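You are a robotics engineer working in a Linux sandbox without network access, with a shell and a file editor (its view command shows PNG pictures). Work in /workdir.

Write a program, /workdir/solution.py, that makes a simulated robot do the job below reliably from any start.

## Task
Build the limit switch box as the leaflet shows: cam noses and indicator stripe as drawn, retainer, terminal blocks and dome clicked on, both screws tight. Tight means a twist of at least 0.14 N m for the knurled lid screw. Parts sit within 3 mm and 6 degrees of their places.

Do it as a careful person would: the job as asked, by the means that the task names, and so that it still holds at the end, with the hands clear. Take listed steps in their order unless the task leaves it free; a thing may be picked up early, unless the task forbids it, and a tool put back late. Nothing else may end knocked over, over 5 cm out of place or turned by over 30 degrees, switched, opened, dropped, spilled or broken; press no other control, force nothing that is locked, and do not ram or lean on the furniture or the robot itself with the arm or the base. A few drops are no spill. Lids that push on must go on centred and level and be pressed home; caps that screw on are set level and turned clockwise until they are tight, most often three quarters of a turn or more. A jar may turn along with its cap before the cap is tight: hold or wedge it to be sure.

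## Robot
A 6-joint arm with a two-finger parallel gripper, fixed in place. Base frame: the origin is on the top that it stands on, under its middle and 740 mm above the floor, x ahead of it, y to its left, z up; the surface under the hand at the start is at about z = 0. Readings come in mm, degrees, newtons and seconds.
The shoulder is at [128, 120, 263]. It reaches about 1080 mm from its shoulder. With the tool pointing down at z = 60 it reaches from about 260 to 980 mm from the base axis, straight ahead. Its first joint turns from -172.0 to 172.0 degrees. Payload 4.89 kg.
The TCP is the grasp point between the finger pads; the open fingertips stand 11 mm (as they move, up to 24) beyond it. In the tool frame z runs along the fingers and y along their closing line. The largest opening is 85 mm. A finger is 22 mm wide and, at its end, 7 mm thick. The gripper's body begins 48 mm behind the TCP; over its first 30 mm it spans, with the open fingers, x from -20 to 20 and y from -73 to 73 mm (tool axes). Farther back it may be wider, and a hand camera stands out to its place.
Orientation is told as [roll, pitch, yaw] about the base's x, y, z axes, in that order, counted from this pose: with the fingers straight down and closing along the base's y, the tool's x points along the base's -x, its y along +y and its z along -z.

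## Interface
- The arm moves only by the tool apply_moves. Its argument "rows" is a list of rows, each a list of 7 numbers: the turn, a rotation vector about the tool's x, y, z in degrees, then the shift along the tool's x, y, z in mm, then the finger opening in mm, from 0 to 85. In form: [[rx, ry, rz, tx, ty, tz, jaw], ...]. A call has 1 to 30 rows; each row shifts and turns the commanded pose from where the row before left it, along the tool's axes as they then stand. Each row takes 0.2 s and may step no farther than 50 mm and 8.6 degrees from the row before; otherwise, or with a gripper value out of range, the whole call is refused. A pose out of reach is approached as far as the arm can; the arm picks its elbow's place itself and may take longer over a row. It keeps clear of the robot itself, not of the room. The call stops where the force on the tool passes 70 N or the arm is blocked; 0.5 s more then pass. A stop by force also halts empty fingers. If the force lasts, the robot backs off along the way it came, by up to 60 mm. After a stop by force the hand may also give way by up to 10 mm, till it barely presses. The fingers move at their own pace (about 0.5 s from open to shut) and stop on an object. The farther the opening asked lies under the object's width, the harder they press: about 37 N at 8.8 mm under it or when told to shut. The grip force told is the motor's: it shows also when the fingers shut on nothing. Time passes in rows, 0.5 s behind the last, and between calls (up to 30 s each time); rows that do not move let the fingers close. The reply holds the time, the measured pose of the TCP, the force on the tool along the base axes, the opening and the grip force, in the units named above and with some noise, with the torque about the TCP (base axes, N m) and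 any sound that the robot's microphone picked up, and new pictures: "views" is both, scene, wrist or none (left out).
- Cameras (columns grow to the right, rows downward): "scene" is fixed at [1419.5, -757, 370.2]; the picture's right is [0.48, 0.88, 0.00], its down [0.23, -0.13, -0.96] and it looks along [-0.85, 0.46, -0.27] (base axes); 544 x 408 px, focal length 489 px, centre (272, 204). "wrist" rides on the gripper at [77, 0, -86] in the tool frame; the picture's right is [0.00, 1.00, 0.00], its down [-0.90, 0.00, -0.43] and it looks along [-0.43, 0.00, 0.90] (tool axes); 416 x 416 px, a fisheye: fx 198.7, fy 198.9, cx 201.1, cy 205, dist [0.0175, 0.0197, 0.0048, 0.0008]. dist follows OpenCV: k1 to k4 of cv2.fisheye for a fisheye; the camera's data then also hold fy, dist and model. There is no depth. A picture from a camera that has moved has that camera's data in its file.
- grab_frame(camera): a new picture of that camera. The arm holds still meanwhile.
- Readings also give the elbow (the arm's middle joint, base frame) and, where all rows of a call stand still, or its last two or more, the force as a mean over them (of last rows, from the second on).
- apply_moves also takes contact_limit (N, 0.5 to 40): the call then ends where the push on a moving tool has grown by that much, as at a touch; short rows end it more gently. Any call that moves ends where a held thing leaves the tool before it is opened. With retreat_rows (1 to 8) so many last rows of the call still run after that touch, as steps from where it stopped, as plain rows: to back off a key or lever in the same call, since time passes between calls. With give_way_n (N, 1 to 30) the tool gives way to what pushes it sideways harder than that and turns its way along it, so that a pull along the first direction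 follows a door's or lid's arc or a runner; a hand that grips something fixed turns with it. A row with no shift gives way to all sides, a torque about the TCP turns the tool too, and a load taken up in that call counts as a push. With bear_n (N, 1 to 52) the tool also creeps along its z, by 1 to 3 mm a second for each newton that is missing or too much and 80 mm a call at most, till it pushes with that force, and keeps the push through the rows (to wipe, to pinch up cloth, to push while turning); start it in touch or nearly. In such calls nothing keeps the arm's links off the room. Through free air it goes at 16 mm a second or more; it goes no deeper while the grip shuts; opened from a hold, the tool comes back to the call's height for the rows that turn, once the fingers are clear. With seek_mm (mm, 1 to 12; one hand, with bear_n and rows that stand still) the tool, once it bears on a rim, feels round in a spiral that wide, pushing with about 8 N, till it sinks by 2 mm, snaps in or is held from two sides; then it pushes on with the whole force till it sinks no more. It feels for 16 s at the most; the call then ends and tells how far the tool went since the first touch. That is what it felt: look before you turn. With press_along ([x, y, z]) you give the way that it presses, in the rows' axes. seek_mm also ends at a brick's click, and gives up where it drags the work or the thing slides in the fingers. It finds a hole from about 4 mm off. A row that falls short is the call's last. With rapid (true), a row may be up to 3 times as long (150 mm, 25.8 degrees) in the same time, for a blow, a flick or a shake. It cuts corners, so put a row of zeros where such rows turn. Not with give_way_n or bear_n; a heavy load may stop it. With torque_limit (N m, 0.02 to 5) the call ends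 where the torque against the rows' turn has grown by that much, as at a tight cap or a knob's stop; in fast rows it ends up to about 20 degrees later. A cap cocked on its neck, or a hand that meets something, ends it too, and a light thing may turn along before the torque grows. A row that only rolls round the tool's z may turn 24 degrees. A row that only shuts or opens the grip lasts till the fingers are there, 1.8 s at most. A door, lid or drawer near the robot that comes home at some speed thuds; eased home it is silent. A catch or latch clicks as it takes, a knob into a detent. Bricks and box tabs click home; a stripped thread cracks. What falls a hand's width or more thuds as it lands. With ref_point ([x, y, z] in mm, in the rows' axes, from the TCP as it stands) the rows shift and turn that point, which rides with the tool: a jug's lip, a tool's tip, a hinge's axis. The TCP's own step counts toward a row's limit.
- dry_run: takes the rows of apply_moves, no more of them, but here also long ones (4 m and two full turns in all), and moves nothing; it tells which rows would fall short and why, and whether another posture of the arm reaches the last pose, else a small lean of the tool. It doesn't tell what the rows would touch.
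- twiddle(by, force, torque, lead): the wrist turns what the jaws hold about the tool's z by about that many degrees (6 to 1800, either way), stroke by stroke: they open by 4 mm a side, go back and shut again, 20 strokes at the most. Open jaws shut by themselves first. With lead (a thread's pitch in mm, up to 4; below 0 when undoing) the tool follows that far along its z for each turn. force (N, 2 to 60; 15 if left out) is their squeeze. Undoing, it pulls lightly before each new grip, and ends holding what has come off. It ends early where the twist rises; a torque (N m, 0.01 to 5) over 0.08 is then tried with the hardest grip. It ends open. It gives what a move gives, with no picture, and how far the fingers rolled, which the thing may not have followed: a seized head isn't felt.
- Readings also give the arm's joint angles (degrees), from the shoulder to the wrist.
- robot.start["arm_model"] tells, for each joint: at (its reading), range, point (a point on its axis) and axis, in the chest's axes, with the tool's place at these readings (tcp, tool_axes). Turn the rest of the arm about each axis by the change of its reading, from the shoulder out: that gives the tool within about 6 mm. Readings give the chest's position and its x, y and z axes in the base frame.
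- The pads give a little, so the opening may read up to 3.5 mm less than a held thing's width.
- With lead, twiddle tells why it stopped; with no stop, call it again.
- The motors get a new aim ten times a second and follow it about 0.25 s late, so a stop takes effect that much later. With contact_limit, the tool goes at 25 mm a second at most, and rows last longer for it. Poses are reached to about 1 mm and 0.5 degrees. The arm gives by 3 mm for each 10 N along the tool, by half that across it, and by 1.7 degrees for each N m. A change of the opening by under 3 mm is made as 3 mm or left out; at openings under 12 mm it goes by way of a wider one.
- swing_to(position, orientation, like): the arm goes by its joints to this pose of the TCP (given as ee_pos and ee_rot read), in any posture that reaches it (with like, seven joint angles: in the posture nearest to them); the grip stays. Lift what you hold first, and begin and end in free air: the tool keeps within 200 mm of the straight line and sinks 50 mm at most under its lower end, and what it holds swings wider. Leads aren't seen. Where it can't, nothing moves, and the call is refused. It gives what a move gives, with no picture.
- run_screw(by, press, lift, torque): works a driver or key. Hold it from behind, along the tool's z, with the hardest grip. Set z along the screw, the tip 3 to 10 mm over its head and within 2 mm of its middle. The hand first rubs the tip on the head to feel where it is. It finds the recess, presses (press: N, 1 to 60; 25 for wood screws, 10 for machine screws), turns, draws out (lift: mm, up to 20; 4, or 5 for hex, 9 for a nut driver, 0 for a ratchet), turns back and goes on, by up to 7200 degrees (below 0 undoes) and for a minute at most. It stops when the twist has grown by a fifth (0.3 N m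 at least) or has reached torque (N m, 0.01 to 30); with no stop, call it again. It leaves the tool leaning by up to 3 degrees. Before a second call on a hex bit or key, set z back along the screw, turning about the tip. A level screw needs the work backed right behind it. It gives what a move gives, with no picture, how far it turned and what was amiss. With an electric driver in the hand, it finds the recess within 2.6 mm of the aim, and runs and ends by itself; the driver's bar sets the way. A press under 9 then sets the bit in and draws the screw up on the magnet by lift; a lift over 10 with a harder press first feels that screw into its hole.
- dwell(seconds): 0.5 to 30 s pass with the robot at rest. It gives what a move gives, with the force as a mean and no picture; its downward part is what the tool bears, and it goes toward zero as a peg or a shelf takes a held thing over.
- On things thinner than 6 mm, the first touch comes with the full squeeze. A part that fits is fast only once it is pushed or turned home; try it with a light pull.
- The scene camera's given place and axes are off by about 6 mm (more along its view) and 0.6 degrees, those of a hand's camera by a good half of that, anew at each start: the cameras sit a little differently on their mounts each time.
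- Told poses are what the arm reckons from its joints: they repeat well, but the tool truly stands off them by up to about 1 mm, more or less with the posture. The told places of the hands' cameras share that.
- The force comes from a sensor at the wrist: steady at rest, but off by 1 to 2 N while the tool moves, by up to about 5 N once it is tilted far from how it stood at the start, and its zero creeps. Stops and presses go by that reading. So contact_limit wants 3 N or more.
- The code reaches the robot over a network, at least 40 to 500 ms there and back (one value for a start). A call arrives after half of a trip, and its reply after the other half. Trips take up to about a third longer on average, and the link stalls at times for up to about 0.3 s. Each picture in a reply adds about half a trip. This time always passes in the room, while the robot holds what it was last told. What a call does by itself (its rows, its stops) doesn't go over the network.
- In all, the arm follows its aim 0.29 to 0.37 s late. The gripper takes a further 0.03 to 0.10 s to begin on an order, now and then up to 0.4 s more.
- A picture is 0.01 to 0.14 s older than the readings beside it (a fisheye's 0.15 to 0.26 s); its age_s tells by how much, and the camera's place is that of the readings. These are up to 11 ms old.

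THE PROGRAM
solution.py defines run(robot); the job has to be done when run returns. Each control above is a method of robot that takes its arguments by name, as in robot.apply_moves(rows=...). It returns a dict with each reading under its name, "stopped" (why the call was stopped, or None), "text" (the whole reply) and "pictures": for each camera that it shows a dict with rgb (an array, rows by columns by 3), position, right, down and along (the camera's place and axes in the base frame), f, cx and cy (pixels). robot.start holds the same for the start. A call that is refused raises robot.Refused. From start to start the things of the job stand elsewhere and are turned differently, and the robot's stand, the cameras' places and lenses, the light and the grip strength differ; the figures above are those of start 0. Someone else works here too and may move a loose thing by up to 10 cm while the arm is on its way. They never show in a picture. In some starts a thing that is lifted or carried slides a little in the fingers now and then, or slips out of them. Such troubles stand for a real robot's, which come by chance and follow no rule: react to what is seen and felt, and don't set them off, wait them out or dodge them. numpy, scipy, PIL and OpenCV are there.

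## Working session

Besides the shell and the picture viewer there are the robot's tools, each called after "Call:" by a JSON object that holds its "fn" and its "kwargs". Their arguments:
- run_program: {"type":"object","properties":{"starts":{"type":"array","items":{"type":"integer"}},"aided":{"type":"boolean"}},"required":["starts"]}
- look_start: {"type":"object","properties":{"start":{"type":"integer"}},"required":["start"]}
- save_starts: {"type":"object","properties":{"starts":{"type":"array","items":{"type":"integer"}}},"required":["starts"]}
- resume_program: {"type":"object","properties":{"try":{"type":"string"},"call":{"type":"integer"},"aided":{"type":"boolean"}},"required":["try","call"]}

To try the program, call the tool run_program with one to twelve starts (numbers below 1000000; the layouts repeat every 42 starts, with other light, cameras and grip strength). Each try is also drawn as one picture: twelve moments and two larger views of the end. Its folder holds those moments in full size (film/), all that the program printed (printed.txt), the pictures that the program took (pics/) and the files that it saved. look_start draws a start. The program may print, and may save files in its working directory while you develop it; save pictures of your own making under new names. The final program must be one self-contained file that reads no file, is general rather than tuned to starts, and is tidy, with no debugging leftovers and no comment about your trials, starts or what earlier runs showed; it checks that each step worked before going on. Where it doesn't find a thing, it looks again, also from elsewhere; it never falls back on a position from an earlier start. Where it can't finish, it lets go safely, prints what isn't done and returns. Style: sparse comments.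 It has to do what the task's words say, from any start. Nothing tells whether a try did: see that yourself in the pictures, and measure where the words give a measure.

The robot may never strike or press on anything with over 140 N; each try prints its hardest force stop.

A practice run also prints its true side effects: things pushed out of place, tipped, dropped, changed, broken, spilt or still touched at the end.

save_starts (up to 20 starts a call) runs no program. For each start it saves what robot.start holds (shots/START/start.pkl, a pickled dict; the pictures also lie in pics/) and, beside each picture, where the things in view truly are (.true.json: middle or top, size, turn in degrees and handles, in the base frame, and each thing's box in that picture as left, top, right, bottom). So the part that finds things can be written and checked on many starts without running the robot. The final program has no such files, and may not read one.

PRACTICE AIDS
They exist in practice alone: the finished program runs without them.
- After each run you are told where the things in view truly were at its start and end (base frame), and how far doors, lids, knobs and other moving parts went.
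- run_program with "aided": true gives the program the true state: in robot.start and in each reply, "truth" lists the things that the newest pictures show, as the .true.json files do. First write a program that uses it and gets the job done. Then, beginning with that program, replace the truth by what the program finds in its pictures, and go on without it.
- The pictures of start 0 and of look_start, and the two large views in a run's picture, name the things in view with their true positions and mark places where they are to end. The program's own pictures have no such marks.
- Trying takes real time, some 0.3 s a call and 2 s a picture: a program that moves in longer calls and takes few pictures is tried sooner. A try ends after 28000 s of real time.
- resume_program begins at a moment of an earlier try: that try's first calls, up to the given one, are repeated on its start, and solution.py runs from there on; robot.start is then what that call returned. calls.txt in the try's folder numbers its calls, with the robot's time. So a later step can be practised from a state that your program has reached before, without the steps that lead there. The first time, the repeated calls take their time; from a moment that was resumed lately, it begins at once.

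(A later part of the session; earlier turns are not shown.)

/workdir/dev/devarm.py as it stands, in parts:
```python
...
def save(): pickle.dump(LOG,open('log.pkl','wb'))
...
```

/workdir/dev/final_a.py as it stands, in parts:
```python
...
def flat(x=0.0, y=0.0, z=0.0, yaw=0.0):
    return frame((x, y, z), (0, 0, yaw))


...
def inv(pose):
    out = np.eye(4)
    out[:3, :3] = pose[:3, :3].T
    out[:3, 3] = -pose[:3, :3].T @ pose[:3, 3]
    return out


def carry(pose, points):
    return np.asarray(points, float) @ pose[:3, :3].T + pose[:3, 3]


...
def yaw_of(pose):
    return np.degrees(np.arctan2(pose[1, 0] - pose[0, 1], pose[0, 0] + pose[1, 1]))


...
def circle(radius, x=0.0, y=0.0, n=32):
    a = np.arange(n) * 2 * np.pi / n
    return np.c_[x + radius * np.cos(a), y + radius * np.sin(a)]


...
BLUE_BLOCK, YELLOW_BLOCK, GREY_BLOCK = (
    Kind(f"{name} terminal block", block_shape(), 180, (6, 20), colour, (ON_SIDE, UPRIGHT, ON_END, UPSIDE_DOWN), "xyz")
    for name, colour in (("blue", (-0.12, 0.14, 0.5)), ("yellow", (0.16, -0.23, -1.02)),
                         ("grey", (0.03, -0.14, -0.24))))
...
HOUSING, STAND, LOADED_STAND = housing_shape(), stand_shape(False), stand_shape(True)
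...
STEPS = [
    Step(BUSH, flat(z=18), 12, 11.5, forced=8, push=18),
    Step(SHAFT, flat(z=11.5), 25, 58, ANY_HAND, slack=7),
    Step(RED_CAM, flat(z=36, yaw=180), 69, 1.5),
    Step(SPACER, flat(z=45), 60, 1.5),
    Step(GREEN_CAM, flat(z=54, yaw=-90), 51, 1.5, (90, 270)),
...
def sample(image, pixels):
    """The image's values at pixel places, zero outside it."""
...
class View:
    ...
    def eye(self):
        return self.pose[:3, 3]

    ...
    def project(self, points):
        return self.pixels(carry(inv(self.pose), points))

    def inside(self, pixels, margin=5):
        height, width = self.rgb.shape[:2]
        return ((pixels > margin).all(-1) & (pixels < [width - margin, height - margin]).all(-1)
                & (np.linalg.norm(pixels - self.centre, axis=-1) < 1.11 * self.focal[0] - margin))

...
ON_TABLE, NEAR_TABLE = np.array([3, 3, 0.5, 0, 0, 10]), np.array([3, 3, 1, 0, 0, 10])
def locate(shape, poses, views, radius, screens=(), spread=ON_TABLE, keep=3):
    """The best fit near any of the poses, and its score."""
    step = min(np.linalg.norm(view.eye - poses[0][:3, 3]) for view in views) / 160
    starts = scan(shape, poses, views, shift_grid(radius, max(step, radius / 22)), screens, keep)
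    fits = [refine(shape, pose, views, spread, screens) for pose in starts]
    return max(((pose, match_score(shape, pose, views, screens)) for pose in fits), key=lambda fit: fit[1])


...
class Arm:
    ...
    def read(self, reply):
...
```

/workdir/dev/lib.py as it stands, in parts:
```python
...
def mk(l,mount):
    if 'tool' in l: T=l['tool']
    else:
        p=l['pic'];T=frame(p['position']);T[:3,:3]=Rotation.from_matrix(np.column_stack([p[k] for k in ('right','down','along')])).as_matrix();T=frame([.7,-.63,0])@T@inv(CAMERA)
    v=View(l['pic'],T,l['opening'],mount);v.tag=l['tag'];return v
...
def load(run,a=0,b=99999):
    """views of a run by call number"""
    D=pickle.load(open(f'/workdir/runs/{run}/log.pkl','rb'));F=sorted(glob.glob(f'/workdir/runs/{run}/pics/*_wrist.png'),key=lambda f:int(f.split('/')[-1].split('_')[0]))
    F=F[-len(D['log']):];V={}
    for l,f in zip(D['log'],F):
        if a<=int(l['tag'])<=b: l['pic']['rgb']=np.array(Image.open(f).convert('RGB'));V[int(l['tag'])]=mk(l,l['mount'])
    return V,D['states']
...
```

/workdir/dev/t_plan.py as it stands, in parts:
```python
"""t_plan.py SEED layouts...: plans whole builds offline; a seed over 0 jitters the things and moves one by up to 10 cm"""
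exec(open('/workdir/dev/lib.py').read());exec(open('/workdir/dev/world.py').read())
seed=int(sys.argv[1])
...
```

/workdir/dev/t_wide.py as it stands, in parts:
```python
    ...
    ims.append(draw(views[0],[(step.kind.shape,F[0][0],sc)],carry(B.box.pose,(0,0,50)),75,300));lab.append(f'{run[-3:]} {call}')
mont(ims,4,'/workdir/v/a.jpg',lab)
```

Call:
{"fn": "run_program", "kwargs": {"starts": [1008,1009,1010,1011,1012,1013,1014,1015,1016,1017,1018,1019]}}

```text
start 1008: the program ran to its end; ended at 2141 s after 737 calls; force stops 0; side effects: none; picture: runs/036_start1008/film.png
truly, at the start (base frame, mm): shaft bush middle [542.0, -410.0, 9.0], turned 140.0 degrees; cam shaft middle [715.0, -205.0, 51.0], turned 0.0 degrees; red cam middle [772.0, -499.0, 5.0], turned 19.0 degrees; cam spacer middle [708.0, -455.0, 5.0], turned -35.0 degrees; green cam middle [745.0, -348.0, 5.0], turned 97.0 degrees; microswitch middle [595.0, -541.0, 5.0], turned 81.0 degrees; microswitch middle [474.0, -175.0, 5.0], turned 122.0 degrees; switch insulator middle [449.0, -422.0, 4.0], turned 57.0 degrees; switch box lid middle [290.0, -202.0, 30.0], turned -7.0 degrees; indicator drum middle [919.0, -429.0, 8.0], turned 111.0 degrees; switch retainer middle [311.0, -418.0, 6.0], turned -5.0 degrees; grey terminal block middle [859.0, -245.0, 8.0], turned -103.0 degrees; blue terminal block middle [913.0, -107.0, 8.0], turned 170.0 degrees; yellow terminal block middle [914.0, -56.0, 8.0], turned 177.0 degrees; knurled lid screw middle [731.0, -153.0, 6.0], turned -67.0 degrees; knurled lid screw middle [894.0, -336.0, 6.0], turned 118.0 degrees
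truly, at the end (base frame, mm): switch box lid middle [550.0, -320.0, 64.0], turned 0.0 degrees; indicator drum middle [550.0, -320.0, 101.0], turned 180.0 degrees; knurled lid screw middle [478.0, -320.0, 59.0], turned 115.0 degrees; knurled lid screw middle [622.0, -320.0, 59.0], turned 87.0 degrees; clear dome middle [550.0, -320.0, 102.0], turned 120.0 degrees; limit switch box leaflet middle [555.0, 14.0, 133.0], turned -2.0 degrees
The limit switch box is built.

start 1009: the program ran to its end; ended at 2193 s after 782 calls; force stops 0; side effects: none; picture: runs/036_start1009/film.png
truly, at the start (base frame, mm): shaft bush middle [535.0, -219.0, 9.0], turned -151.0 degrees; cam shaft middle [665.0, -255.0, 51.0], turned 0.0 degrees; red cam middle [706.0, -359.0, 5.0], turned -156.0 degrees; cam spacer middle [462.0, -485.0, 5.0], turned -8.0 degrees; green cam middle [601.0, -232.0, 5.0], turned -139.0 degrees; microswitch middle [251.0, -601.0, 5.0], turned -52.0 degrees; microswitch middle [471.0, -567.0, 5.0], turned 72.0 degrees; switch insulator middle [391.0, -236.0, 4.0], turned 154.0 degrees; switch box lid middle [317.0, -418.0, 30.0], turned -126.0 degrees; indicator drum middle [735.0, -517.0, 8.0], turned 151.0 degrees; switch retainer middle [90.0, -441.0, 6.0], turned -10.0 degrees; grey terminal block middle [874.0, -313.0, 8.0], turned -101.0 degrees; blue terminal block middle [837.0, -235.0, 8.0], turned -156.0 degrees; yellow terminal block middle [642.0, -347.0, 8.0], turned 151.0 degrees; knurled lid screw middle [857.0, -372.0, 6.0], turned -17.0 degrees; knurled lid screw middle [526.0, -284.0, 6.0], turned -170.0 degrees
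truly, at the end (base frame, mm): switch box lid middle [500.0, -370.0, 64.0], turned 180.0 degrees; indicator drum middle [500.0, -371.0, 101.0], turned -180.0 degrees; knurled lid screw middle [572.0, -370.0, 59.0], turned 84.0 degrees; knurled lid screw middle [428.0, -370.0, 59.0], turned 118.0 degrees; clear dome middle [500.0, -370.0, 102.0], turned 165.0 degrees; limit switch box leaflet middle [397.0, -37.0, 133.0], turned 2.0 degrees
The limit switch box is built.

start 1010: the program ran to its end; ended at 2227 s after 800 calls; force stops 0; side effects: none; picture: runs/036_start1010/film.png
truly, at the start (base frame, mm): shaft bush middle [470.0, -455.0, 9.0], turned 159.0 degrees; cam shaft middle [715.0, -205.0, 51.0], turned 0.0 degrees; red cam middle [966.0, -114.0, 5.0], turned 145.0 degrees; cam spacer middle [561.0, -470.0, 5.0], turned -150.0 degrees; green cam middle [724.0, -466.0, 5.0], turned 45.0 degrees; microswitch middle [301.0, -184.0, 5.0], turned -177.0 degrees; microswitch middle [494.0, -190.0, 5.0], turned 176.0 degrees; switch insulator middle [424.0, -533.0, 4.0], turned -85.0 degrees; switch box lid middle [346.0, -278.0, 30.0], turned -7.0 degrees; indicator drum middle [824.0, -308.0, 8.0], turned 60.0 degrees; switch retainer middle [150.0, -394.0, 6.0], turned 7.0 degrees; grey terminal block middle [609.0, -188.0, 8.0], turned -176.0 degrees; blue terminal block middle [935.0, -319.0, 8.0], turned -179.0 degrees; yellow terminal block middle [897.0, -477.0, 8.0], turned 127.0 degrees; knurled lid screw middle [730.0, -351.0, 6.0], turned 70.0 degrees; knurled lid screw middle [892.0, -201.0, 6.0], turned -149.0 degrees
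truly, at the end (base frame, mm): switch box lid middle [550.0, -320.0, 64.0], turned 0.0 degrees; indicator drum middle [550.0, -320.0, 101.0], turned 0.0 degrees; knurled lid screw middle [622.0, -320.0, 59.0], turned 149.0 degrees; knurled lid screw middle [478.0, -320.0, 59.0], turned 116.0 degrees; clear dome middle [550.0, -320.0, 102.0], turned -162.0 degrees; limit switch box leaflet middle [435.0, -21.0, 133.0], turned -9.0 degrees
The limit switch box is built.

start 1011: the program ran to its end; ended at 1851 s after 679 calls; force stops 0; side effects: none; picture: runs/036_start1011/film.png
truly, at the start (base frame, mm): shaft bush middle [818.0, -322.0, 9.0], turned -66.0 degrees; cam shaft middle [665.0, -205.0, 51.0], turned 0.0 degrees; red cam middle [793.0, -441.0, 5.0], turned 77.0 degrees; cam spacer middle [516.0, -213.0, 5.0], turned -95.0 degrees; green cam middle [599.0, -208.0, 5.0], turned 53.0 degrees; microswitch middle [432.0, -596.0, 5.0], turned -94.0 degrees; microswitch middle [391.0, -181.0, 5.0], turned 160.0 degrees; switch insulator middle [289.0, -236.0, 4.0], turned -147.0 degrees; switch box lid middle [259.0, -324.0, 30.0], turned 0.0 degrees; indicator drum middle [721.0, -343.0, 8.0], turned -21.0 degrees; switch retainer middle [186.0, -431.0, 6.0], turned 27.0 degrees; grey terminal block middle [628.0, -334.0, 8.0], turned -88.0 degrees; blue terminal block middle [825.0, -226.0, 8.0], turned 104.0 degrees; yellow terminal block middle [787.0, -129.0, 8.0], turned 9.0 degrees; knurled lid screw middle [482.0, -137.0, 6.0], turned -8.0 degrees; knurled lid screw middle [485.0, -445.0, 6.0], turned -149.0 degrees
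truly, at the end (base frame, mm): switch box lid middle [500.0, -320.0, 64.0], turned 0.0 degrees; indicator drum middle [500.0, -320.0, 101.0], turned 0.0 degrees; knurled lid screw middle [572.0, -320.0, 59.0], turned 83.0 degrees; knurled lid screw middle [428.0, -320.0, 59.0], turned 117.0 degrees; clear dome middle [500.0, -320.0, 102.0], turned -122.0 degrees; limit switch box leaflet middle [593.0, 12.0, 133.0], turned 3.0 degrees
The limit switch box is built.

start 1012: the program ran to its end; ended at 2051 s after 759 calls; force stops 0; side effects: none; picture: runs/036_start1012/film.png
truly, at the start (base frame, mm): shaft bush middle [762.0, -414.0, 9.0], turned 18.0 degrees; cam shaft middle [665.0, -255.0, 51.0], turned 0.0 degrees; red cam middle [962.0, -320.0, 5.0], turned -107.0 degrees; cam spacer middle [843.0, -387.0, 5.0], turned 43.0 degrees; green cam middle [719.0, -621.0, 5.0], turned 57.0 degrees; microswitch middle [326.0, -344.0, 5.0], turned -140.0 degrees; microswitch middle [354.0, -278.0, 5.0], turned 91.0 degrees; switch insulator middle [401.0, -202.0, 4.0], turned 157.0 degrees; switch box lid middle [162.0, -316.0, 30.0], turned 35.0 degrees; indicator drum middle [821.0, -478.0, 8.0], turned -21.0 degrees; switch retainer middle [181.0, -568.0, 6.0], turned -21.0 degrees; grey terminal block middle [483.0, -205.0, 8.0], turned -7.0 degrees; blue terminal block middle [641.0, -515.0, 8.0], turned -2.0 degrees; yellow terminal block middle [687.0, -466.0, 8.0], turned -15.0 degrees; knurled lid screw middle [427.0, -269.0, 6.0], turned -166.0 degrees; knurled lid screw middle [589.0, -237.0, 6.0], turned 78.0 degrees
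truly, at the end (base frame, mm): switch box lid middle [500.0, -370.0, 64.0], turned 0.0 degrees; indicator drum middle [500.0, -370.0, 101.0], turned 0.0 degrees; knurled lid screw middle [428.0, -370.0, 59.0], turned 119.0 degrees; knurled lid screw middle [572.0, -370.0, 59.0], turned 84.0 degrees; clear dome middle [500.0, -370.0, 102.0], turned -79.0 degrees; limit switch box leaflet middle [499.0, -45.0, 133.0], turned -1.0 degrees
The limit switch box is built.

start 1013: the program ran to its end; ended at 2040 s after 695 calls; force stops 0; side effects: none; picture: runs/036_start1013/film.png
truly, at the start (base frame, mm): shaft bush middle [724.0, -396.0, 9.0], turned -116.0 degrees; cam shaft middle [715.0, -205.0, 51.0], turned 0.0 degrees; red cam middle [880.0, -286.0, 5.0], turned -24.0 degrees; cam spacer middle [779.0, -256.0, 5.0], turned 178.0 degrees; green cam middle [843.0, -451.0, 5.0], turned 95.0 degrees; microswitch middle [560.0, -158.0, 5.0], turned -69.0 degrees; microswitch middle [224.0, -556.0, 5.0], turned 19.0 degrees; switch insulator middle [334.0, -114.0, 4.0], turned 140.0 degrees; switch box lid middle [271.0, -277.0, 30.0], turned 156.0 degrees; indicator drum middle [910.0, -114.0, 8.0], turned 110.0 degrees; switch retainer middle [279.0, -516.0, 6.0], turned 17.0 degrees; grey terminal block middle [694.0, -274.0, 8.0], turned -59.0 degrees; blue terminal block middle [615.0, -420.0, 8.0], turned -12.0 degrees; yellow terminal block middle [623.0, -123.0, 8.0], turned -78.0 degrees; knurled lid screw middle [850.0, -570.0, 6.0], turned 60.0 degrees; knurled lid screw middle [525.0, -474.0, 6.0], turned -141.0 degrees
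truly, at the end (base frame, mm): switch box lid middle [550.0, -320.0, 64.0], turned -180.0 degrees; indicator drum middle [551.0, -320.0, 101.0], turned 0.0 degrees; knurled lid screw middle [622.0, -320.0, 59.0], turned 149.0 degrees; knurled lid screw middle [478.0, -320.0, 59.0], turned 112.0 degrees; clear dome middle [550.0, -320.0, 102.0], turned -134.0 degrees; limit switch box leaflet middle [594.0, 15.0, 133.0], turned -2.0 degrees
The limit switch box is built.

start 1014: the program ran to its end; ended at 2073 s after 759 calls; force stops 0; side effects: none; picture: runs/036_start1014/film.png
truly, at the start (base frame, mm): shaft bush middle [868.0, -92.0, 9.0], turned 165.0 degrees; cam shaft middle [715.0, -205.0, 51.0], turned 0.0 degrees; red cam middle [705.0, -422.0, 5.0], turned -99.0 degrees; cam spacer middle [641.0, -145.0, 5.0], turned 9.0 degrees; green cam middle [728.0, -369.0, 5.0], turned -161.0 degrees; microswitch middle [98.0, -365.0, 5.0], turned -173.0 degrees; microswitch middle [324.0, -511.0, 5.0], turned 128.0 degrees; switch insulator middle [636.0, -542.0, 4.0], turned 41.0 degrees; switch box lid middle [343.0, -321.0, 30.0], turned -25.0 degrees; indicator drum middle [915.0, -131.0, 8.0], turned 1.0 degrees; switch retainer middle [187.0, -265.0, 6.0], turned 36.0 degrees; grey terminal block middle [782.0, -406.0, 8.0], turned 6.0 degrees; blue terminal block middle [685.0, -307.0, 8.0], turned 110.0 degrees; yellow terminal block middle [932.0, -302.0, 8.0], turned -114.0 degrees; knurled lid screw middle [827.0, -260.0, 6.0], turned 3.0 degrees; knurled lid screw middle [579.0, -153.0, 6.0], turned -50.0 degrees
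truly, at the end (base frame, mm): switch box lid middle [550.0, -320.0, 64.0], turned 0.0 degrees; indicator drum middle [549.0, -320.0, 101.0], turned 0.0 degrees; knurled lid screw middle [622.0, -320.0, 59.0], turned 98.0 degrees; knurled lid screw middle [478.0, -320.0, 59.0], turned 118.0 degrees; clear dome middle [550.0, -320.0, 102.0], turned 7.0 degrees; limit switch box leaflet middle [493.0, 21.0, 133.0], turned -2.0 degrees
The limit switch box is built.

start 1015: the program ran to its end; ended at 2184 s after 694 calls; force stops 0; side effects: none; picture: runs/036_start1015/film.png
truly, at the start (base frame, mm): shaft bush middle [558.0, -215.0, 9.0], turned -72.0 degrees; cam shaft middle [665.0, -255.0, 51.0], turned 0.0 degrees; red cam middle [895.0, -472.0, 5.0], turned 51.0 degrees; cam spacer middle [713.0, -197.0, 5.0], turned 5.0 degrees; green cam middle [495.0, -217.0, 5.0], turned -13.0 degrees; microswitch middle [536.0, -472.0, 5.0], turned 28.0 degrees; microswitch middle [299.0, -643.0, 5.0], turned 6.0 degrees; switch insulator middle [372.0, -267.0, 4.0], turned 77.0 degrees; switch box lid middle [377.0, -490.0, 30.0], turned 151.0 degrees; indicator drum middle [661.0, -366.0, 8.0], turned -123.0 degrees; switch retainer middle [175.0, -450.0, 6.0], turned 40.0 degrees; grey terminal block middle [758.0, -146.0, 8.0], turned -48.0 degrees; blue terminal block middle [884.0, -305.0, 8.0], turned 165.0 degrees; yellow terminal block middle [789.0, -412.0, 8.0], turned -161.0 degrees; knurled lid screw middle [542.0, -297.0, 6.0], turned -160.0 degrees; knurled lid screw middle [402.0, -208.0, 6.0], turned -39.0 degrees
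truly, at the end (base frame, mm): switch box lid middle [500.0, -370.0, 64.0], turned 180.0 degrees; indicator drum middle [500.0, -370.0, 101.0], turned -180.0 degrees; knurled lid screw middle [428.0, -370.0, 59.0], turned 115.0 degrees; knurled lid screw middle [572.0, -370.0, 59.0], turned 118.0 degrees; clear dome middle [500.0, -370.0, 102.0], turned -123.0 degrees; limit switch box leaflet middle [468.0, -38.0, 133.0], turned -4.0 degrees
The limit switch box is built.

start 1016: the program ran to its end; ended at 2477 s after 816 calls; force stops 0; side effects: none; picture: runs/036_start1016/film.png
truly, at the start (base frame, mm): shaft bush middle [575.0, -398.0, 9.0], turned -55.0 degrees; cam shaft middle [615.0, -205.0, 51.0], turned 0.0 degrees; red cam middle [669.0, -328.0, 5.0], turned 68.0 degrees; cam spacer middle [606.0, -330.0, 5.0], turned -69.0 degrees; green cam middle [517.0, -524.0, 5.0], turned 28.0 degrees; microswitch middle [423.0, -208.0, 5.0], turned -145.0 degrees; microswitch middle [418.0, -466.0, 5.0], turned 123.0 degrees; switch insulator middle [275.0, -444.0, 4.0], turned -79.0 degrees; switch box lid middle [243.0, -222.0, 30.0], turned 98.0 degrees; indicator drum middle [491.0, -416.0, 8.0], turned 61.0 degrees; switch retainer middle [62.0, -330.0, 6.0], turned -34.0 degrees; grey terminal block middle [805.0, -544.0, 8.0], turned 70.0 degrees; blue terminal block middle [776.0, -351.0, 8.0], turned 144.0 degrees; yellow terminal block middle [640.0, -465.0, 8.0], turned 142.0 degrees; knurled lid screw middle [513.0, -190.0, 6.0], turned 19.0 degrees; knurled lid screw middle [448.0, -229.0, 7.0], turned -56.0 degrees
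truly, at the end (base frame, mm): switch box lid middle [450.0, -320.0, 64.0], turned 180.0 degrees; indicator drum middle [449.0, -319.0, 101.0], turned 0.0 degrees; knurled lid screw middle [378.0, -320.0, 59.0], turned 114.0 degrees; knurled lid screw middle [522.0, -320.0, 59.0], turned 175.0 degrees; clear dome middle [450.0, -320.0, 102.0], turned -57.0 degrees; limit switch box leaflet middle [584.0, -13.0, 133.0], turned -2.0 degrees
The limit switch box is built.

start 1017: the program ran to its end; ended at 1881 s after 720 calls; force stops 0; side effects: none; picture: runs/036_start1017/film.png
truly, at the start (base frame, mm): shaft bush middle [749.0, 366.0, 9.0], turned -163.0 degrees; cam shaft middle [615.0, 255.0, 51.0], turned 45.0 degrees; red cam middle [820.0, 295.0, 5.0], turned 2.0 degrees; cam spacer middle [954.0, 124.0, 5.0], turned 1.0 degrees; green cam middle [714.0, 52.0, 5.0], turned -118.0 degrees; microswitch middle [451.0, -30.0, 5.0], turned -129.0 degrees; microswitch middle [224.0, -297.0, 5.0], turned 110.0 degrees; switch insulator middle [614.0, -119.0, 4.0], turned 77.0 degrees; switch box lid middle [478.0, 128.0, 30.0], turned 33.0 degrees; indicator drum middle [746.0, 453.0, 8.0], turned 15.0 degrees; switch retainer middle [376.0, -257.0, 6.0], turned 65.0 degrees; grey terminal block middle [897.0, 23.0, 8.0], turned -13.0 degrees; blue terminal block middle [850.0, 112.0, 8.0], turned -155.0 degrees; yellow terminal block middle [675.0, 389.0, 8.0], turned -96.0 degrees; knurled lid screw middle [823.0, 56.0, 6.0], turned 167.0 degrees; knurled lid screw middle [752.0, 155.0, 6.0], turned -25.0 degrees
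truly, at the end (base frame, mm): switch box lid middle [580.0, 57.0, 64.0], turned 45.0 degrees; indicator drum middle [579.0, 56.0, 101.0], turned 45.0 degrees; knurled lid screw middle [529.0, 6.0, 59.0], turned 162.0 degrees; knurled lid screw middle [631.0, 108.0, 59.0], turned 129.0 degrees; clear dome middle [580.0, 57.0, 102.0], turned 72.0 degrees; limit switch box leaflet middle [422.0, 372.0, 133.0], turned 51.0 degrees
The limit switch box is built.

start 1018: the program ran to its end; ended at 1931 s after 695 calls; force stops 0; side effects: none; picture: runs/036_start1018/film.png
truly, at the start (base frame, mm): shaft bush middle [936.0, 210.0, 9.0], turned 48.0 degrees; cam shaft middle [650.0, 361.0, 51.0], turned 45.0 degrees; red cam middle [678.0, 529.0, 5.0], turned 120.0 degrees; cam spacer middle [928.0, 308.0, 5.0], turned -112.0 degrees; green cam middle [890.0, 365.0, 5.0], turned -43.0 degrees; microswitch middle [491.0, 251.0, 5.0], turned -166.0 degrees; microswitch middle [496.0, -203.0, 5.0], turned -32.0 degrees; switch insulator middle [789.0, 119.0, 4.0], turned -80.0 degrees; switch box lid middle [512.0, 9.0, 30.0], turned -10.0 degrees; indicator drum middle [820.0, 458.0, 8.0], turned -76.0 degrees; switch retainer middle [361.0, -55.0, 6.0], turned 76.0 degrees; grey terminal block middle [795.0, 243.0, 8.0], turned 59.0 degrees; blue terminal block middle [843.0, 297.0, 8.0], turned 38.0 degrees; yellow terminal block middle [767.0, 24.0, 8.0], turned 30.0 degrees; knurled lid screw middle [359.0, 207.0, 6.0], turned 101.0 degrees; knurled lid screw middle [698.0, 159.0, 11.0], turned -124.0 degrees
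truly, at the end (base frame, mm): switch box lid middle [615.0, 163.0, 64.0], turned 45.0 degrees; indicator drum middle [615.0, 162.0, 101.0], turned -135.0 degrees; knurled lid screw middle [666.0, 214.0, 59.0], turned 171.0 degrees; knurled lid screw middle [564.0, 112.0, 59.0], turned 161.0 degrees; clear dome middle [615.0, 163.0, 102.0], turned 114.0 degrees; limit switch box leaflet middle [328.0, 350.0, 133.0], turned 45.0 degrees
The limit switch box is built.

start 1019: the program ran to its end; ended at 2077 s after 778 calls; force stops 0; side effects: none; picture: runs/036_start1019/film.png
truly, at the start (base frame, mm): shaft bush middle [601.0, -264.0, 9.0], turned -150.0 degrees; cam shaft middle [565.0, -205.0, 51.0], turned 0.0 degrees; red cam middle [768.0, -167.0, 5.0], turned 89.0 degrees; cam spacer middle [547.0, -304.0, 5.0], turned -10.0 degrees; green cam middle [715.0, -576.0, 5.0], turned -159.0 degrees; microswitch middle [539.0, -490.0, 5.0], turned -54.0 degrees; microswitch middle [350.0, -436.0, 5.0], turned -162.0 degrees; switch insulator middle [31.0, -455.0, 4.0], turned 123.0 degrees; switch box lid middle [201.0, -440.0, 30.0], turned -78.0 degrees; indicator drum middle [878.0, -288.0, 8.0], turned 134.0 degrees; switch retainer middle [52.0, -340.0, 6.0], turned -18.0 degrees; grey terminal block middle [491.0, -414.0, 8.0], turned -177.0 degrees; blue terminal block middle [484.0, -160.0, 8.0], turned 167.0 degrees; yellow terminal block middle [645.0, -349.0, 8.0], turned -88.0 degrees; knurled lid screw middle [423.0, -171.0, 6.0], turned -69.0 degrees; knurled lid screw middle [555.0, -407.0, 6.0], turned -143.0 degrees
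truly, at the end (base frame, mm): switch box lid middle [400.0, -320.0, 64.0], turned 0.0 degrees; indicator drum middle [400.0, -320.0, 101.0], turned -180.0 degrees; knurled lid screw middle [472.0, -320.0, 59.0], turned 84.0 degrees; knurled lid screw middle [328.0, -320.0, 59.0], turned 85.0 degrees; clear dome middle [400.0, -320.0, 102.0], turned 155.0 degrees; limit switch box leaflet middle [465.0, 6.0, 133.0], turned -3.0 degrees
The limit switch box is built.
```

```bash
cd /workdir && ls runs/036_start1008 && ls runs/036_start1008/pics | head -4 && cat runs/036_start1008/pics/$(ls runs/036_start1008/pics | grep wrist.json | sed -n 5p) && cat runs/036_start1008/printed.txt | head -5 && ls runs/036_start1008/film
```

```text
calls.txt
film
film.png
pics
printed.txt
solution.py
000_scene.json
000_scene.png
000_wrist.json
000_wrist.png
{"position": [489.7, -184.0, 645.9], "right": [0.9484, -0.317, -0.0016], "down": [-0.2854, -0.8561, 0.4309], "along": [-0.138, -0.4082, -0.9024], "f": 198.7, "cx": 201.1, "cy": 205.0, "fy": 198.9, "dist": [0.0175, 0.0197, 0.0048, 0.0008], "model": "fisheye", "age_s": 0.222}The limit switch box is built.
00_0s.png
01_71s.png
02_116s.png
03_213s.png
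04_336s.png
05_479s.png
06_734s.png
07_961s.png
08_1189s.png
09_1473s.png
10_1747s.png
11_2141s.png
```

View /workdir/runs/036_start1016/film.png

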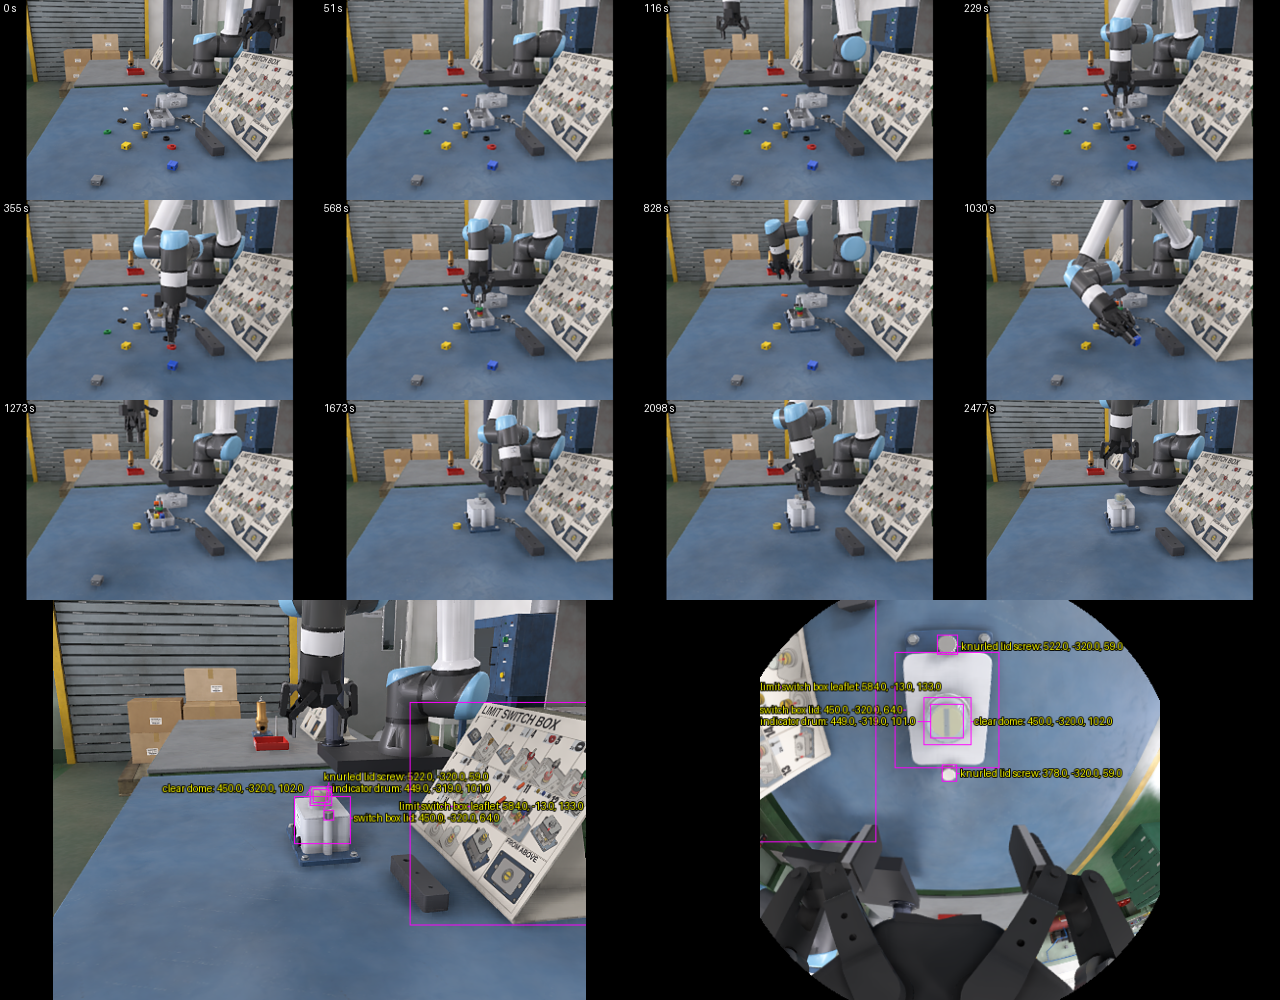

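```bash
cd /workdir && cat > dev/inside.py <<'E'
"""inside.py RUN start:x,y,yaw ...  the last close pictures of the open box, with the inner parts measured against the housing"""
exec(open('/workdir/dev/lib.py').read())
run=sys.argv[1];ims=[]
def view(f):
    p=json.load(open(f));p['rgb']=np.array(Image.open(f[:-4]+'png').convert('RGB'));p.setdefault('fy',p['f'])
    return mk(dict(pic=p,opening=85,tag=f.split('/')[-1][:3]),np.eye(4))
for a in sys.argv[2:]:
    s,r=a.split(':');x,y,yaw=map(float,r.split(','));box=flat(x,y,0,yaw);keep=[]
    for f in sorted(glob.glob(f'/workdir/runs/{run}_start{s}/pics/*_wrist.json'),key=lambda f:int(f.split('/')[-1].split('_')[0])):
        e=np.array(json.load(open(f))['position'])
        if np.hypot(e[0]-x,e[1]-y)>130 or e[2]>260: continue
        v=view(f);c=v.project(carry(box,[(38,-22,47),(38,0,47)]))
        if not v.inside(c).all(): continue
        m=np.zeros(v.rgb.shape[:2],np.uint8);cv2.circle(m,tuple(c[0].astype(int).tolist()),14,1,-1);R,G,B=v.rgb[m>0].T
        m[:]=0;cv2.circle(m,tuple(c[1].astype(int).tolist()),14,1,-1);r,g,b=v.rgb[m>0].T
        if ((G>1.5*B)&(G>.7*R)).mean()>.3 and (b>1.6*r).mean()>.3: keep.append(v)
    inner=[(st.kind.shape,box@st.seat) for st in STEPS[:12]];rated=[]
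    for v in keep[-5:]:
        h,sc=locate(HOUSING,[box@flat(z=z) for z in(-5,0,5)],[v],9,inner,np.array([3,3,3,.5,.5,1]));v.tool=box@inv(h)@v.tool
        rated.append((locate(GREY_BLOCK.shape,[inner[11][1]],[v],2,inner[:11]+[(HOUSING,box)],NEAR_TABLE)[1],v))
    V=[v for q,v in sorted(rated,key=lambda t:-t[0])[:2]];out=[]
    for i in(2,4,7,8,9,10,11):
        sh,p=inner[i];q,sc=locate(sh,[p@flat(yaw=w) for w in(-8,0,8)],V,4,inner[:i]+inner[i+1:]+[(HOUSING,box)],np.array([2,2,1.5,0,0,5]));o=inv(p)@q
        out.append(f'{STEPS[i].kind.name[:5]} {np.linalg.norm(o[:3,3]):.1f}mm {yaw_of(o):+.0f}° ({sc:.2f})')
    print(s,[v.tag for v in V],' | '.join(out))
    v=max(V,key=lambda v:v.eye[2]-np.linalg.norm(v.eye[:2]-[x,y]));g=np.dstack(np.meshgrid(np.linspace(-85,85,400),np.linspace(62,-62,292),48.))
    im=np.ascontiguousarray(sample(v.rgb,v.project(carry(box,g))).astype(np.uint8));cv2.putText(im,s,(4,18),0,.6,(255,255,0),2);ims.append(im)
while len(ims)%4: ims.append(ims[0]*0)
Image.fromarray(np.vstack([np.hstack(ims[i:i+4]) for i in range(0,len(ims),4)])).save('/workdir/v/a.jpg',quality=88)
E
python3 dev/inside.py 036 1008:550,-320,0 1009:500,-370,0 1010:550,-320,0 1011:500,-320,0 1012:500,-370,0 1013:550,-320,0 1014:550,-320,0 1015:500,-370,0 1016:450,-320,0 1017:580,57,45 1018:615,163,45 1019:400,-320,0
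```

```text
1008 ['568', '555'] red c 1.6mm -7° (0.54) | green 1.0mm +1° (0.69) | micro 1.1mm +0° (0.52) | retai 0.7mm -0° (0.69) | blue  0.5mm +1° (0.70) | yello 1.3mm -0° (0.74) | grey  0.9mm +0° (0.59)
1009 ['596', '598'] red c 2.6mm +3° (0.46) | green 0.5mm -2° (0.66) | micro 0.8mm -0° (0.61) | retai 0.8mm -1° (0.74) | blue  0.2mm +1° (0.70) | yello 0.1mm +2° (0.69) | grey  0.3mm -0° (0.59)
1010 ['611', '600'] red c 3.2mm -4° (0.61) | green 2.8mm +4° (0.60) | micro 2.9mm +1° (0.58) | retai 3.0mm -1° (0.72) | blue  1.6mm +2° (0.72) | yello 1.7mm +1° (0.71) | grey  2.2mm +0° (0.61)
1011 ['520', '532'] red c 1.6mm -6° (0.59) | green 0.6mm +3° (0.65) | micro 0.7mm +1° (0.60) | retai 1.0mm -0° (0.67) | blue  0.5mm +1° (0.71) | yello 0.2mm +0° (0.69) | grey  0.6mm +2° (0.68)
1012 ['569', '571'] red c 1.4mm -7° (0.50) | green 0.6mm -1° (0.55) | micro 1.4mm +2° (0.52) | retai 0.8mm -1° (0.74) | blue  0.4mm +0° (0.65) | yello 0.5mm -1° (0.60) | grey  0.4mm +1° (0.49)
1013 ['543', '541'] red c 2.1mm -4° (0.75) | green 0.7mm -1° (0.65) | micro 0.5mm +1° (0.49) | retai 0.7mm -0° (0.75) | blue  0.2mm +3° (0.73) | yello 0.1mm +1° (0.67) | grey  1.5mm +1° (0.70)
1014 ['566', '568'] red c 1.3mm -6° (0.58) | green 1.0mm -0° (0.64) | micro 0.8mm -0° (0.51) | retai 0.6mm +0° (0.71) | blue  0.3mm +1° (0.66) | yello 0.2mm -0° (0.65) | grey  0.4mm +0° (0.63)
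1015 ['554', '542'] red c 2.0mm -5° (0.64) | green 0.7mm +3° (0.67) | micro 0.5mm -0° (0.61) | retai 1.0mm -1° (0.70) | blue  0.5mm +1° (0.71) | yello 1.1mm +0° (0.74) | grey  0.7mm +1° (0.70)
1016 ['620', '605'] red c 2.7mm -7° (0.68) | green 0.9mm +2° (0.65) | micro 1.0mm +1° (0.58) | retai 0.6mm +0° (0.73) | blue  0.3mm +1° (0.72) | yello 0.2mm +1° (0.69) | grey  1.3mm +0° (0.60)
1017 ['530', '532'] red c 3.1mm -6° (0.58) | green 0.3mm -1° (0.60) | micro 1.3mm +2° (0.55) | retai 0.9mm -0° (0.71) | blue  0.4mm -1° (0.68) | yello 0.6mm +0° (0.61) | grey  0.5mm +0° (0.52)
1018 ['520', '532'] red c 1.1mm +6° (0.75) | green 1.5mm -1° (0.67) | micro 2.2mm -2° (0.50) | retai 0.9mm +1° (0.75) | blue  0.8mm -0° (0.73) | yello 0.3mm -0° (0.67) | grey  0.2mm +1° (0.65)
1019 ['565', '567'] red c 2.0mm -0° (0.53) | green 0.9mm -2° (0.62) | micro 1.6mm +0° (0.58) | retai 1.2mm -1° (0.72) | blue  0.3mm +2° (0.66) | yello 0.2mm +0° (0.69) | grey  0.4mm +0° (0.59)
```

View /workdir/v/a.jpg

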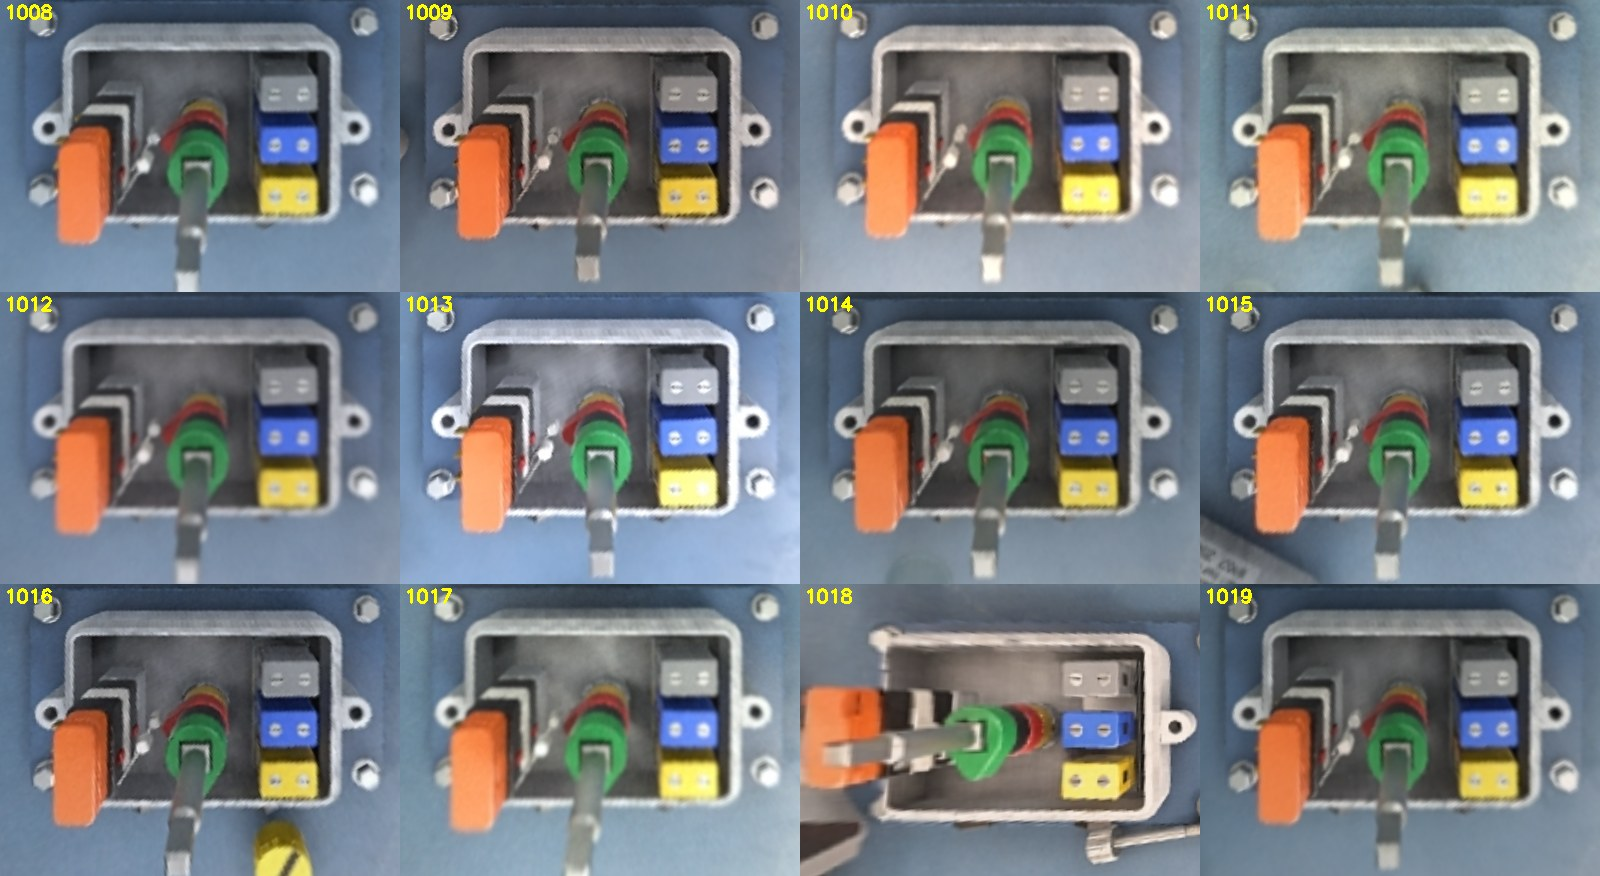

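```bash
cd /workdir && cat > /tmp/a.py <<'E'
import glob,pickle,numpy as np,collections
np.set_printoptions(suppress=True,precision=1,linewidth=200)
first=True
for d in sorted(glob.glob('runs/03[45]_*')):
    D=pickle.load(open(d+'/log.pkl','rb'));S=D['states'];c0,c1=S[11]['call'],S[13]['call']
    box=np.array(S[0]['things'][0][1]);last={}
    for l in D['log']:
        if c0<=int(l['tag'])<=c1:
            for t in l['truth'] or []:
                if first: print(t);first=False
                last[t['name']]=(l['tag'],t)
    o=[]
    for n in('red cam','green cam','cam shaft'):
        if n in last:
            tag,t=last[n];m=[v for k,v in t.items() if k.startswith('middle')][0];y=[v for k,v in t.items() if k.startswith('turn')][0];o.append(f'{n} @{tag} {np.array(m)} {y}')
    print(d[5:],round(np.degrees(np.arctan2(box[1,0],box[0,0]))),' | '.join(o))
E
python3 /tmp/a.py; python3 dev/inside.py 034 252:550,-320,0 254:550,-320,0 255:500,-320,0 256:500,-370,0 257:550,-320,0 258:550,-320,0 259:500,-370,0 | cut -c1-90
```

```text
{'name': 'shaft bush', 'centre': [550.0, -370.0, 27.0], 'size': [21.0, 21.0, 18.0], 'yaw': 168.0, 'tilt': 0, 'foot_top_z': [18.0, 36.0]}
252 ['537', '525'] red c 1.6mm -6° (0.70) | green 0.8mm +2° (0.69) | micro 0.7mm +1° (0.66
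254 ['562', '574'] red c 1.0mm -3° (0.58) | green 1.3mm +1° (0.68) | micro 0.9mm +0° (0.62
255 ['524', '536'] red c 1.6mm -2° (0.54) | green 0.9mm +3° (0.72) | micro 0.8mm +0° (0.64
256 ['610', '608'] red c 1.9mm -3° (0.61) | green 0.7mm +3° (0.69) | micro 1.1mm +0° (0.65
257 ['465', '467'] red c 2.3mm -7° (0.39) | green 0.9mm -1° (0.54) | micro 1.6mm +3° (0.54
258 ['566', '568'] red c 2.5mm -1° (0.59) | green 2.2mm +1° (0.60) | micro 1.0mm +2° (0.48
259 ['542', '540'] red c 1.5mm -7° (0.53) | green 1.0mm -2° (0.64) | micro 0.8mm -1° (0.61Traceback (most recent call last):
  File "/tmp/a.py", line 15, in <module>
    tag,t=last[n];m=[v for k,v in t.items() if k.startswith('middle')][0];y=[v for k,v in t.items() if k.startswith('turn')][0];o.append(f'{n} @{tag} {np.array(m)} {y}')
                    ~~~~~~~~~~~~~~~~~~~~~~~~~~~~~~~~~~~~~~~~~~~~~~~~~~^^^
IndexError: list index out of range
```

```bash
cd /workdir; md5sum solution.py dev/final_a.py; cat /tmp/a.py; ls runs | tail -40
```

```text
15aa320813574b9fefcae20d394f5c88  solution.py
15aa320813574b9fefcae20d394f5c88  dev/final_a.py
import glob,pickle,numpy as np,collections
np.set_printoptions(suppress=True,precision=1,linewidth=200)
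first=True
for d in sorted(glob.glob('runs/03[45]_*')):
    D=pickle.load(open(d+'/log.pkl','rb'));S=D['states'];c0,c1=S[11]['call'],S[13]['call']
    box=np.array(S[0]['things'][0][1]);last={}
    for l in D['log']:
        if c0<=int(l['tag'])<=c1:
            for t in l['truth'] or []:
                if first: print(t);first=False
                last[t['name']]=(l['tag'],t)
    o=[]
    for n in('red cam','green cam','cam shaft'):
        if n in last:
            tag,t=last[n];m=[v for k,v in t.items() if k.startswith('middle')][0];y=[v for k,v in t.items() if k.startswith('turn')][0];o.append(f'{n} @{tag} {np.array(m)} {y}')
    print(d[5:],round(np.degrees(np.arctan2(box[1,0],box[0,0]))),' | '.join(o))
033_start248
033_start249
033_start357
033_start478
034_start247
034_start249
034_start250
034_start251
034_start252
034_start253
034_start254
034_start255
034_start256
034_start257
034_start258
034_start259
035_start260
035_start261
035_start262
035_start263
035_start264
035_start265
035_start266
035_start267
035_start269
035_start270
035_start271
035_start272
036_start1008
036_start1009
036_start1010
036_start1011
036_start1012
036_start1013
036_start1014
036_start1015
036_start1016
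036_start1017
036_start1018
036_start1019
```

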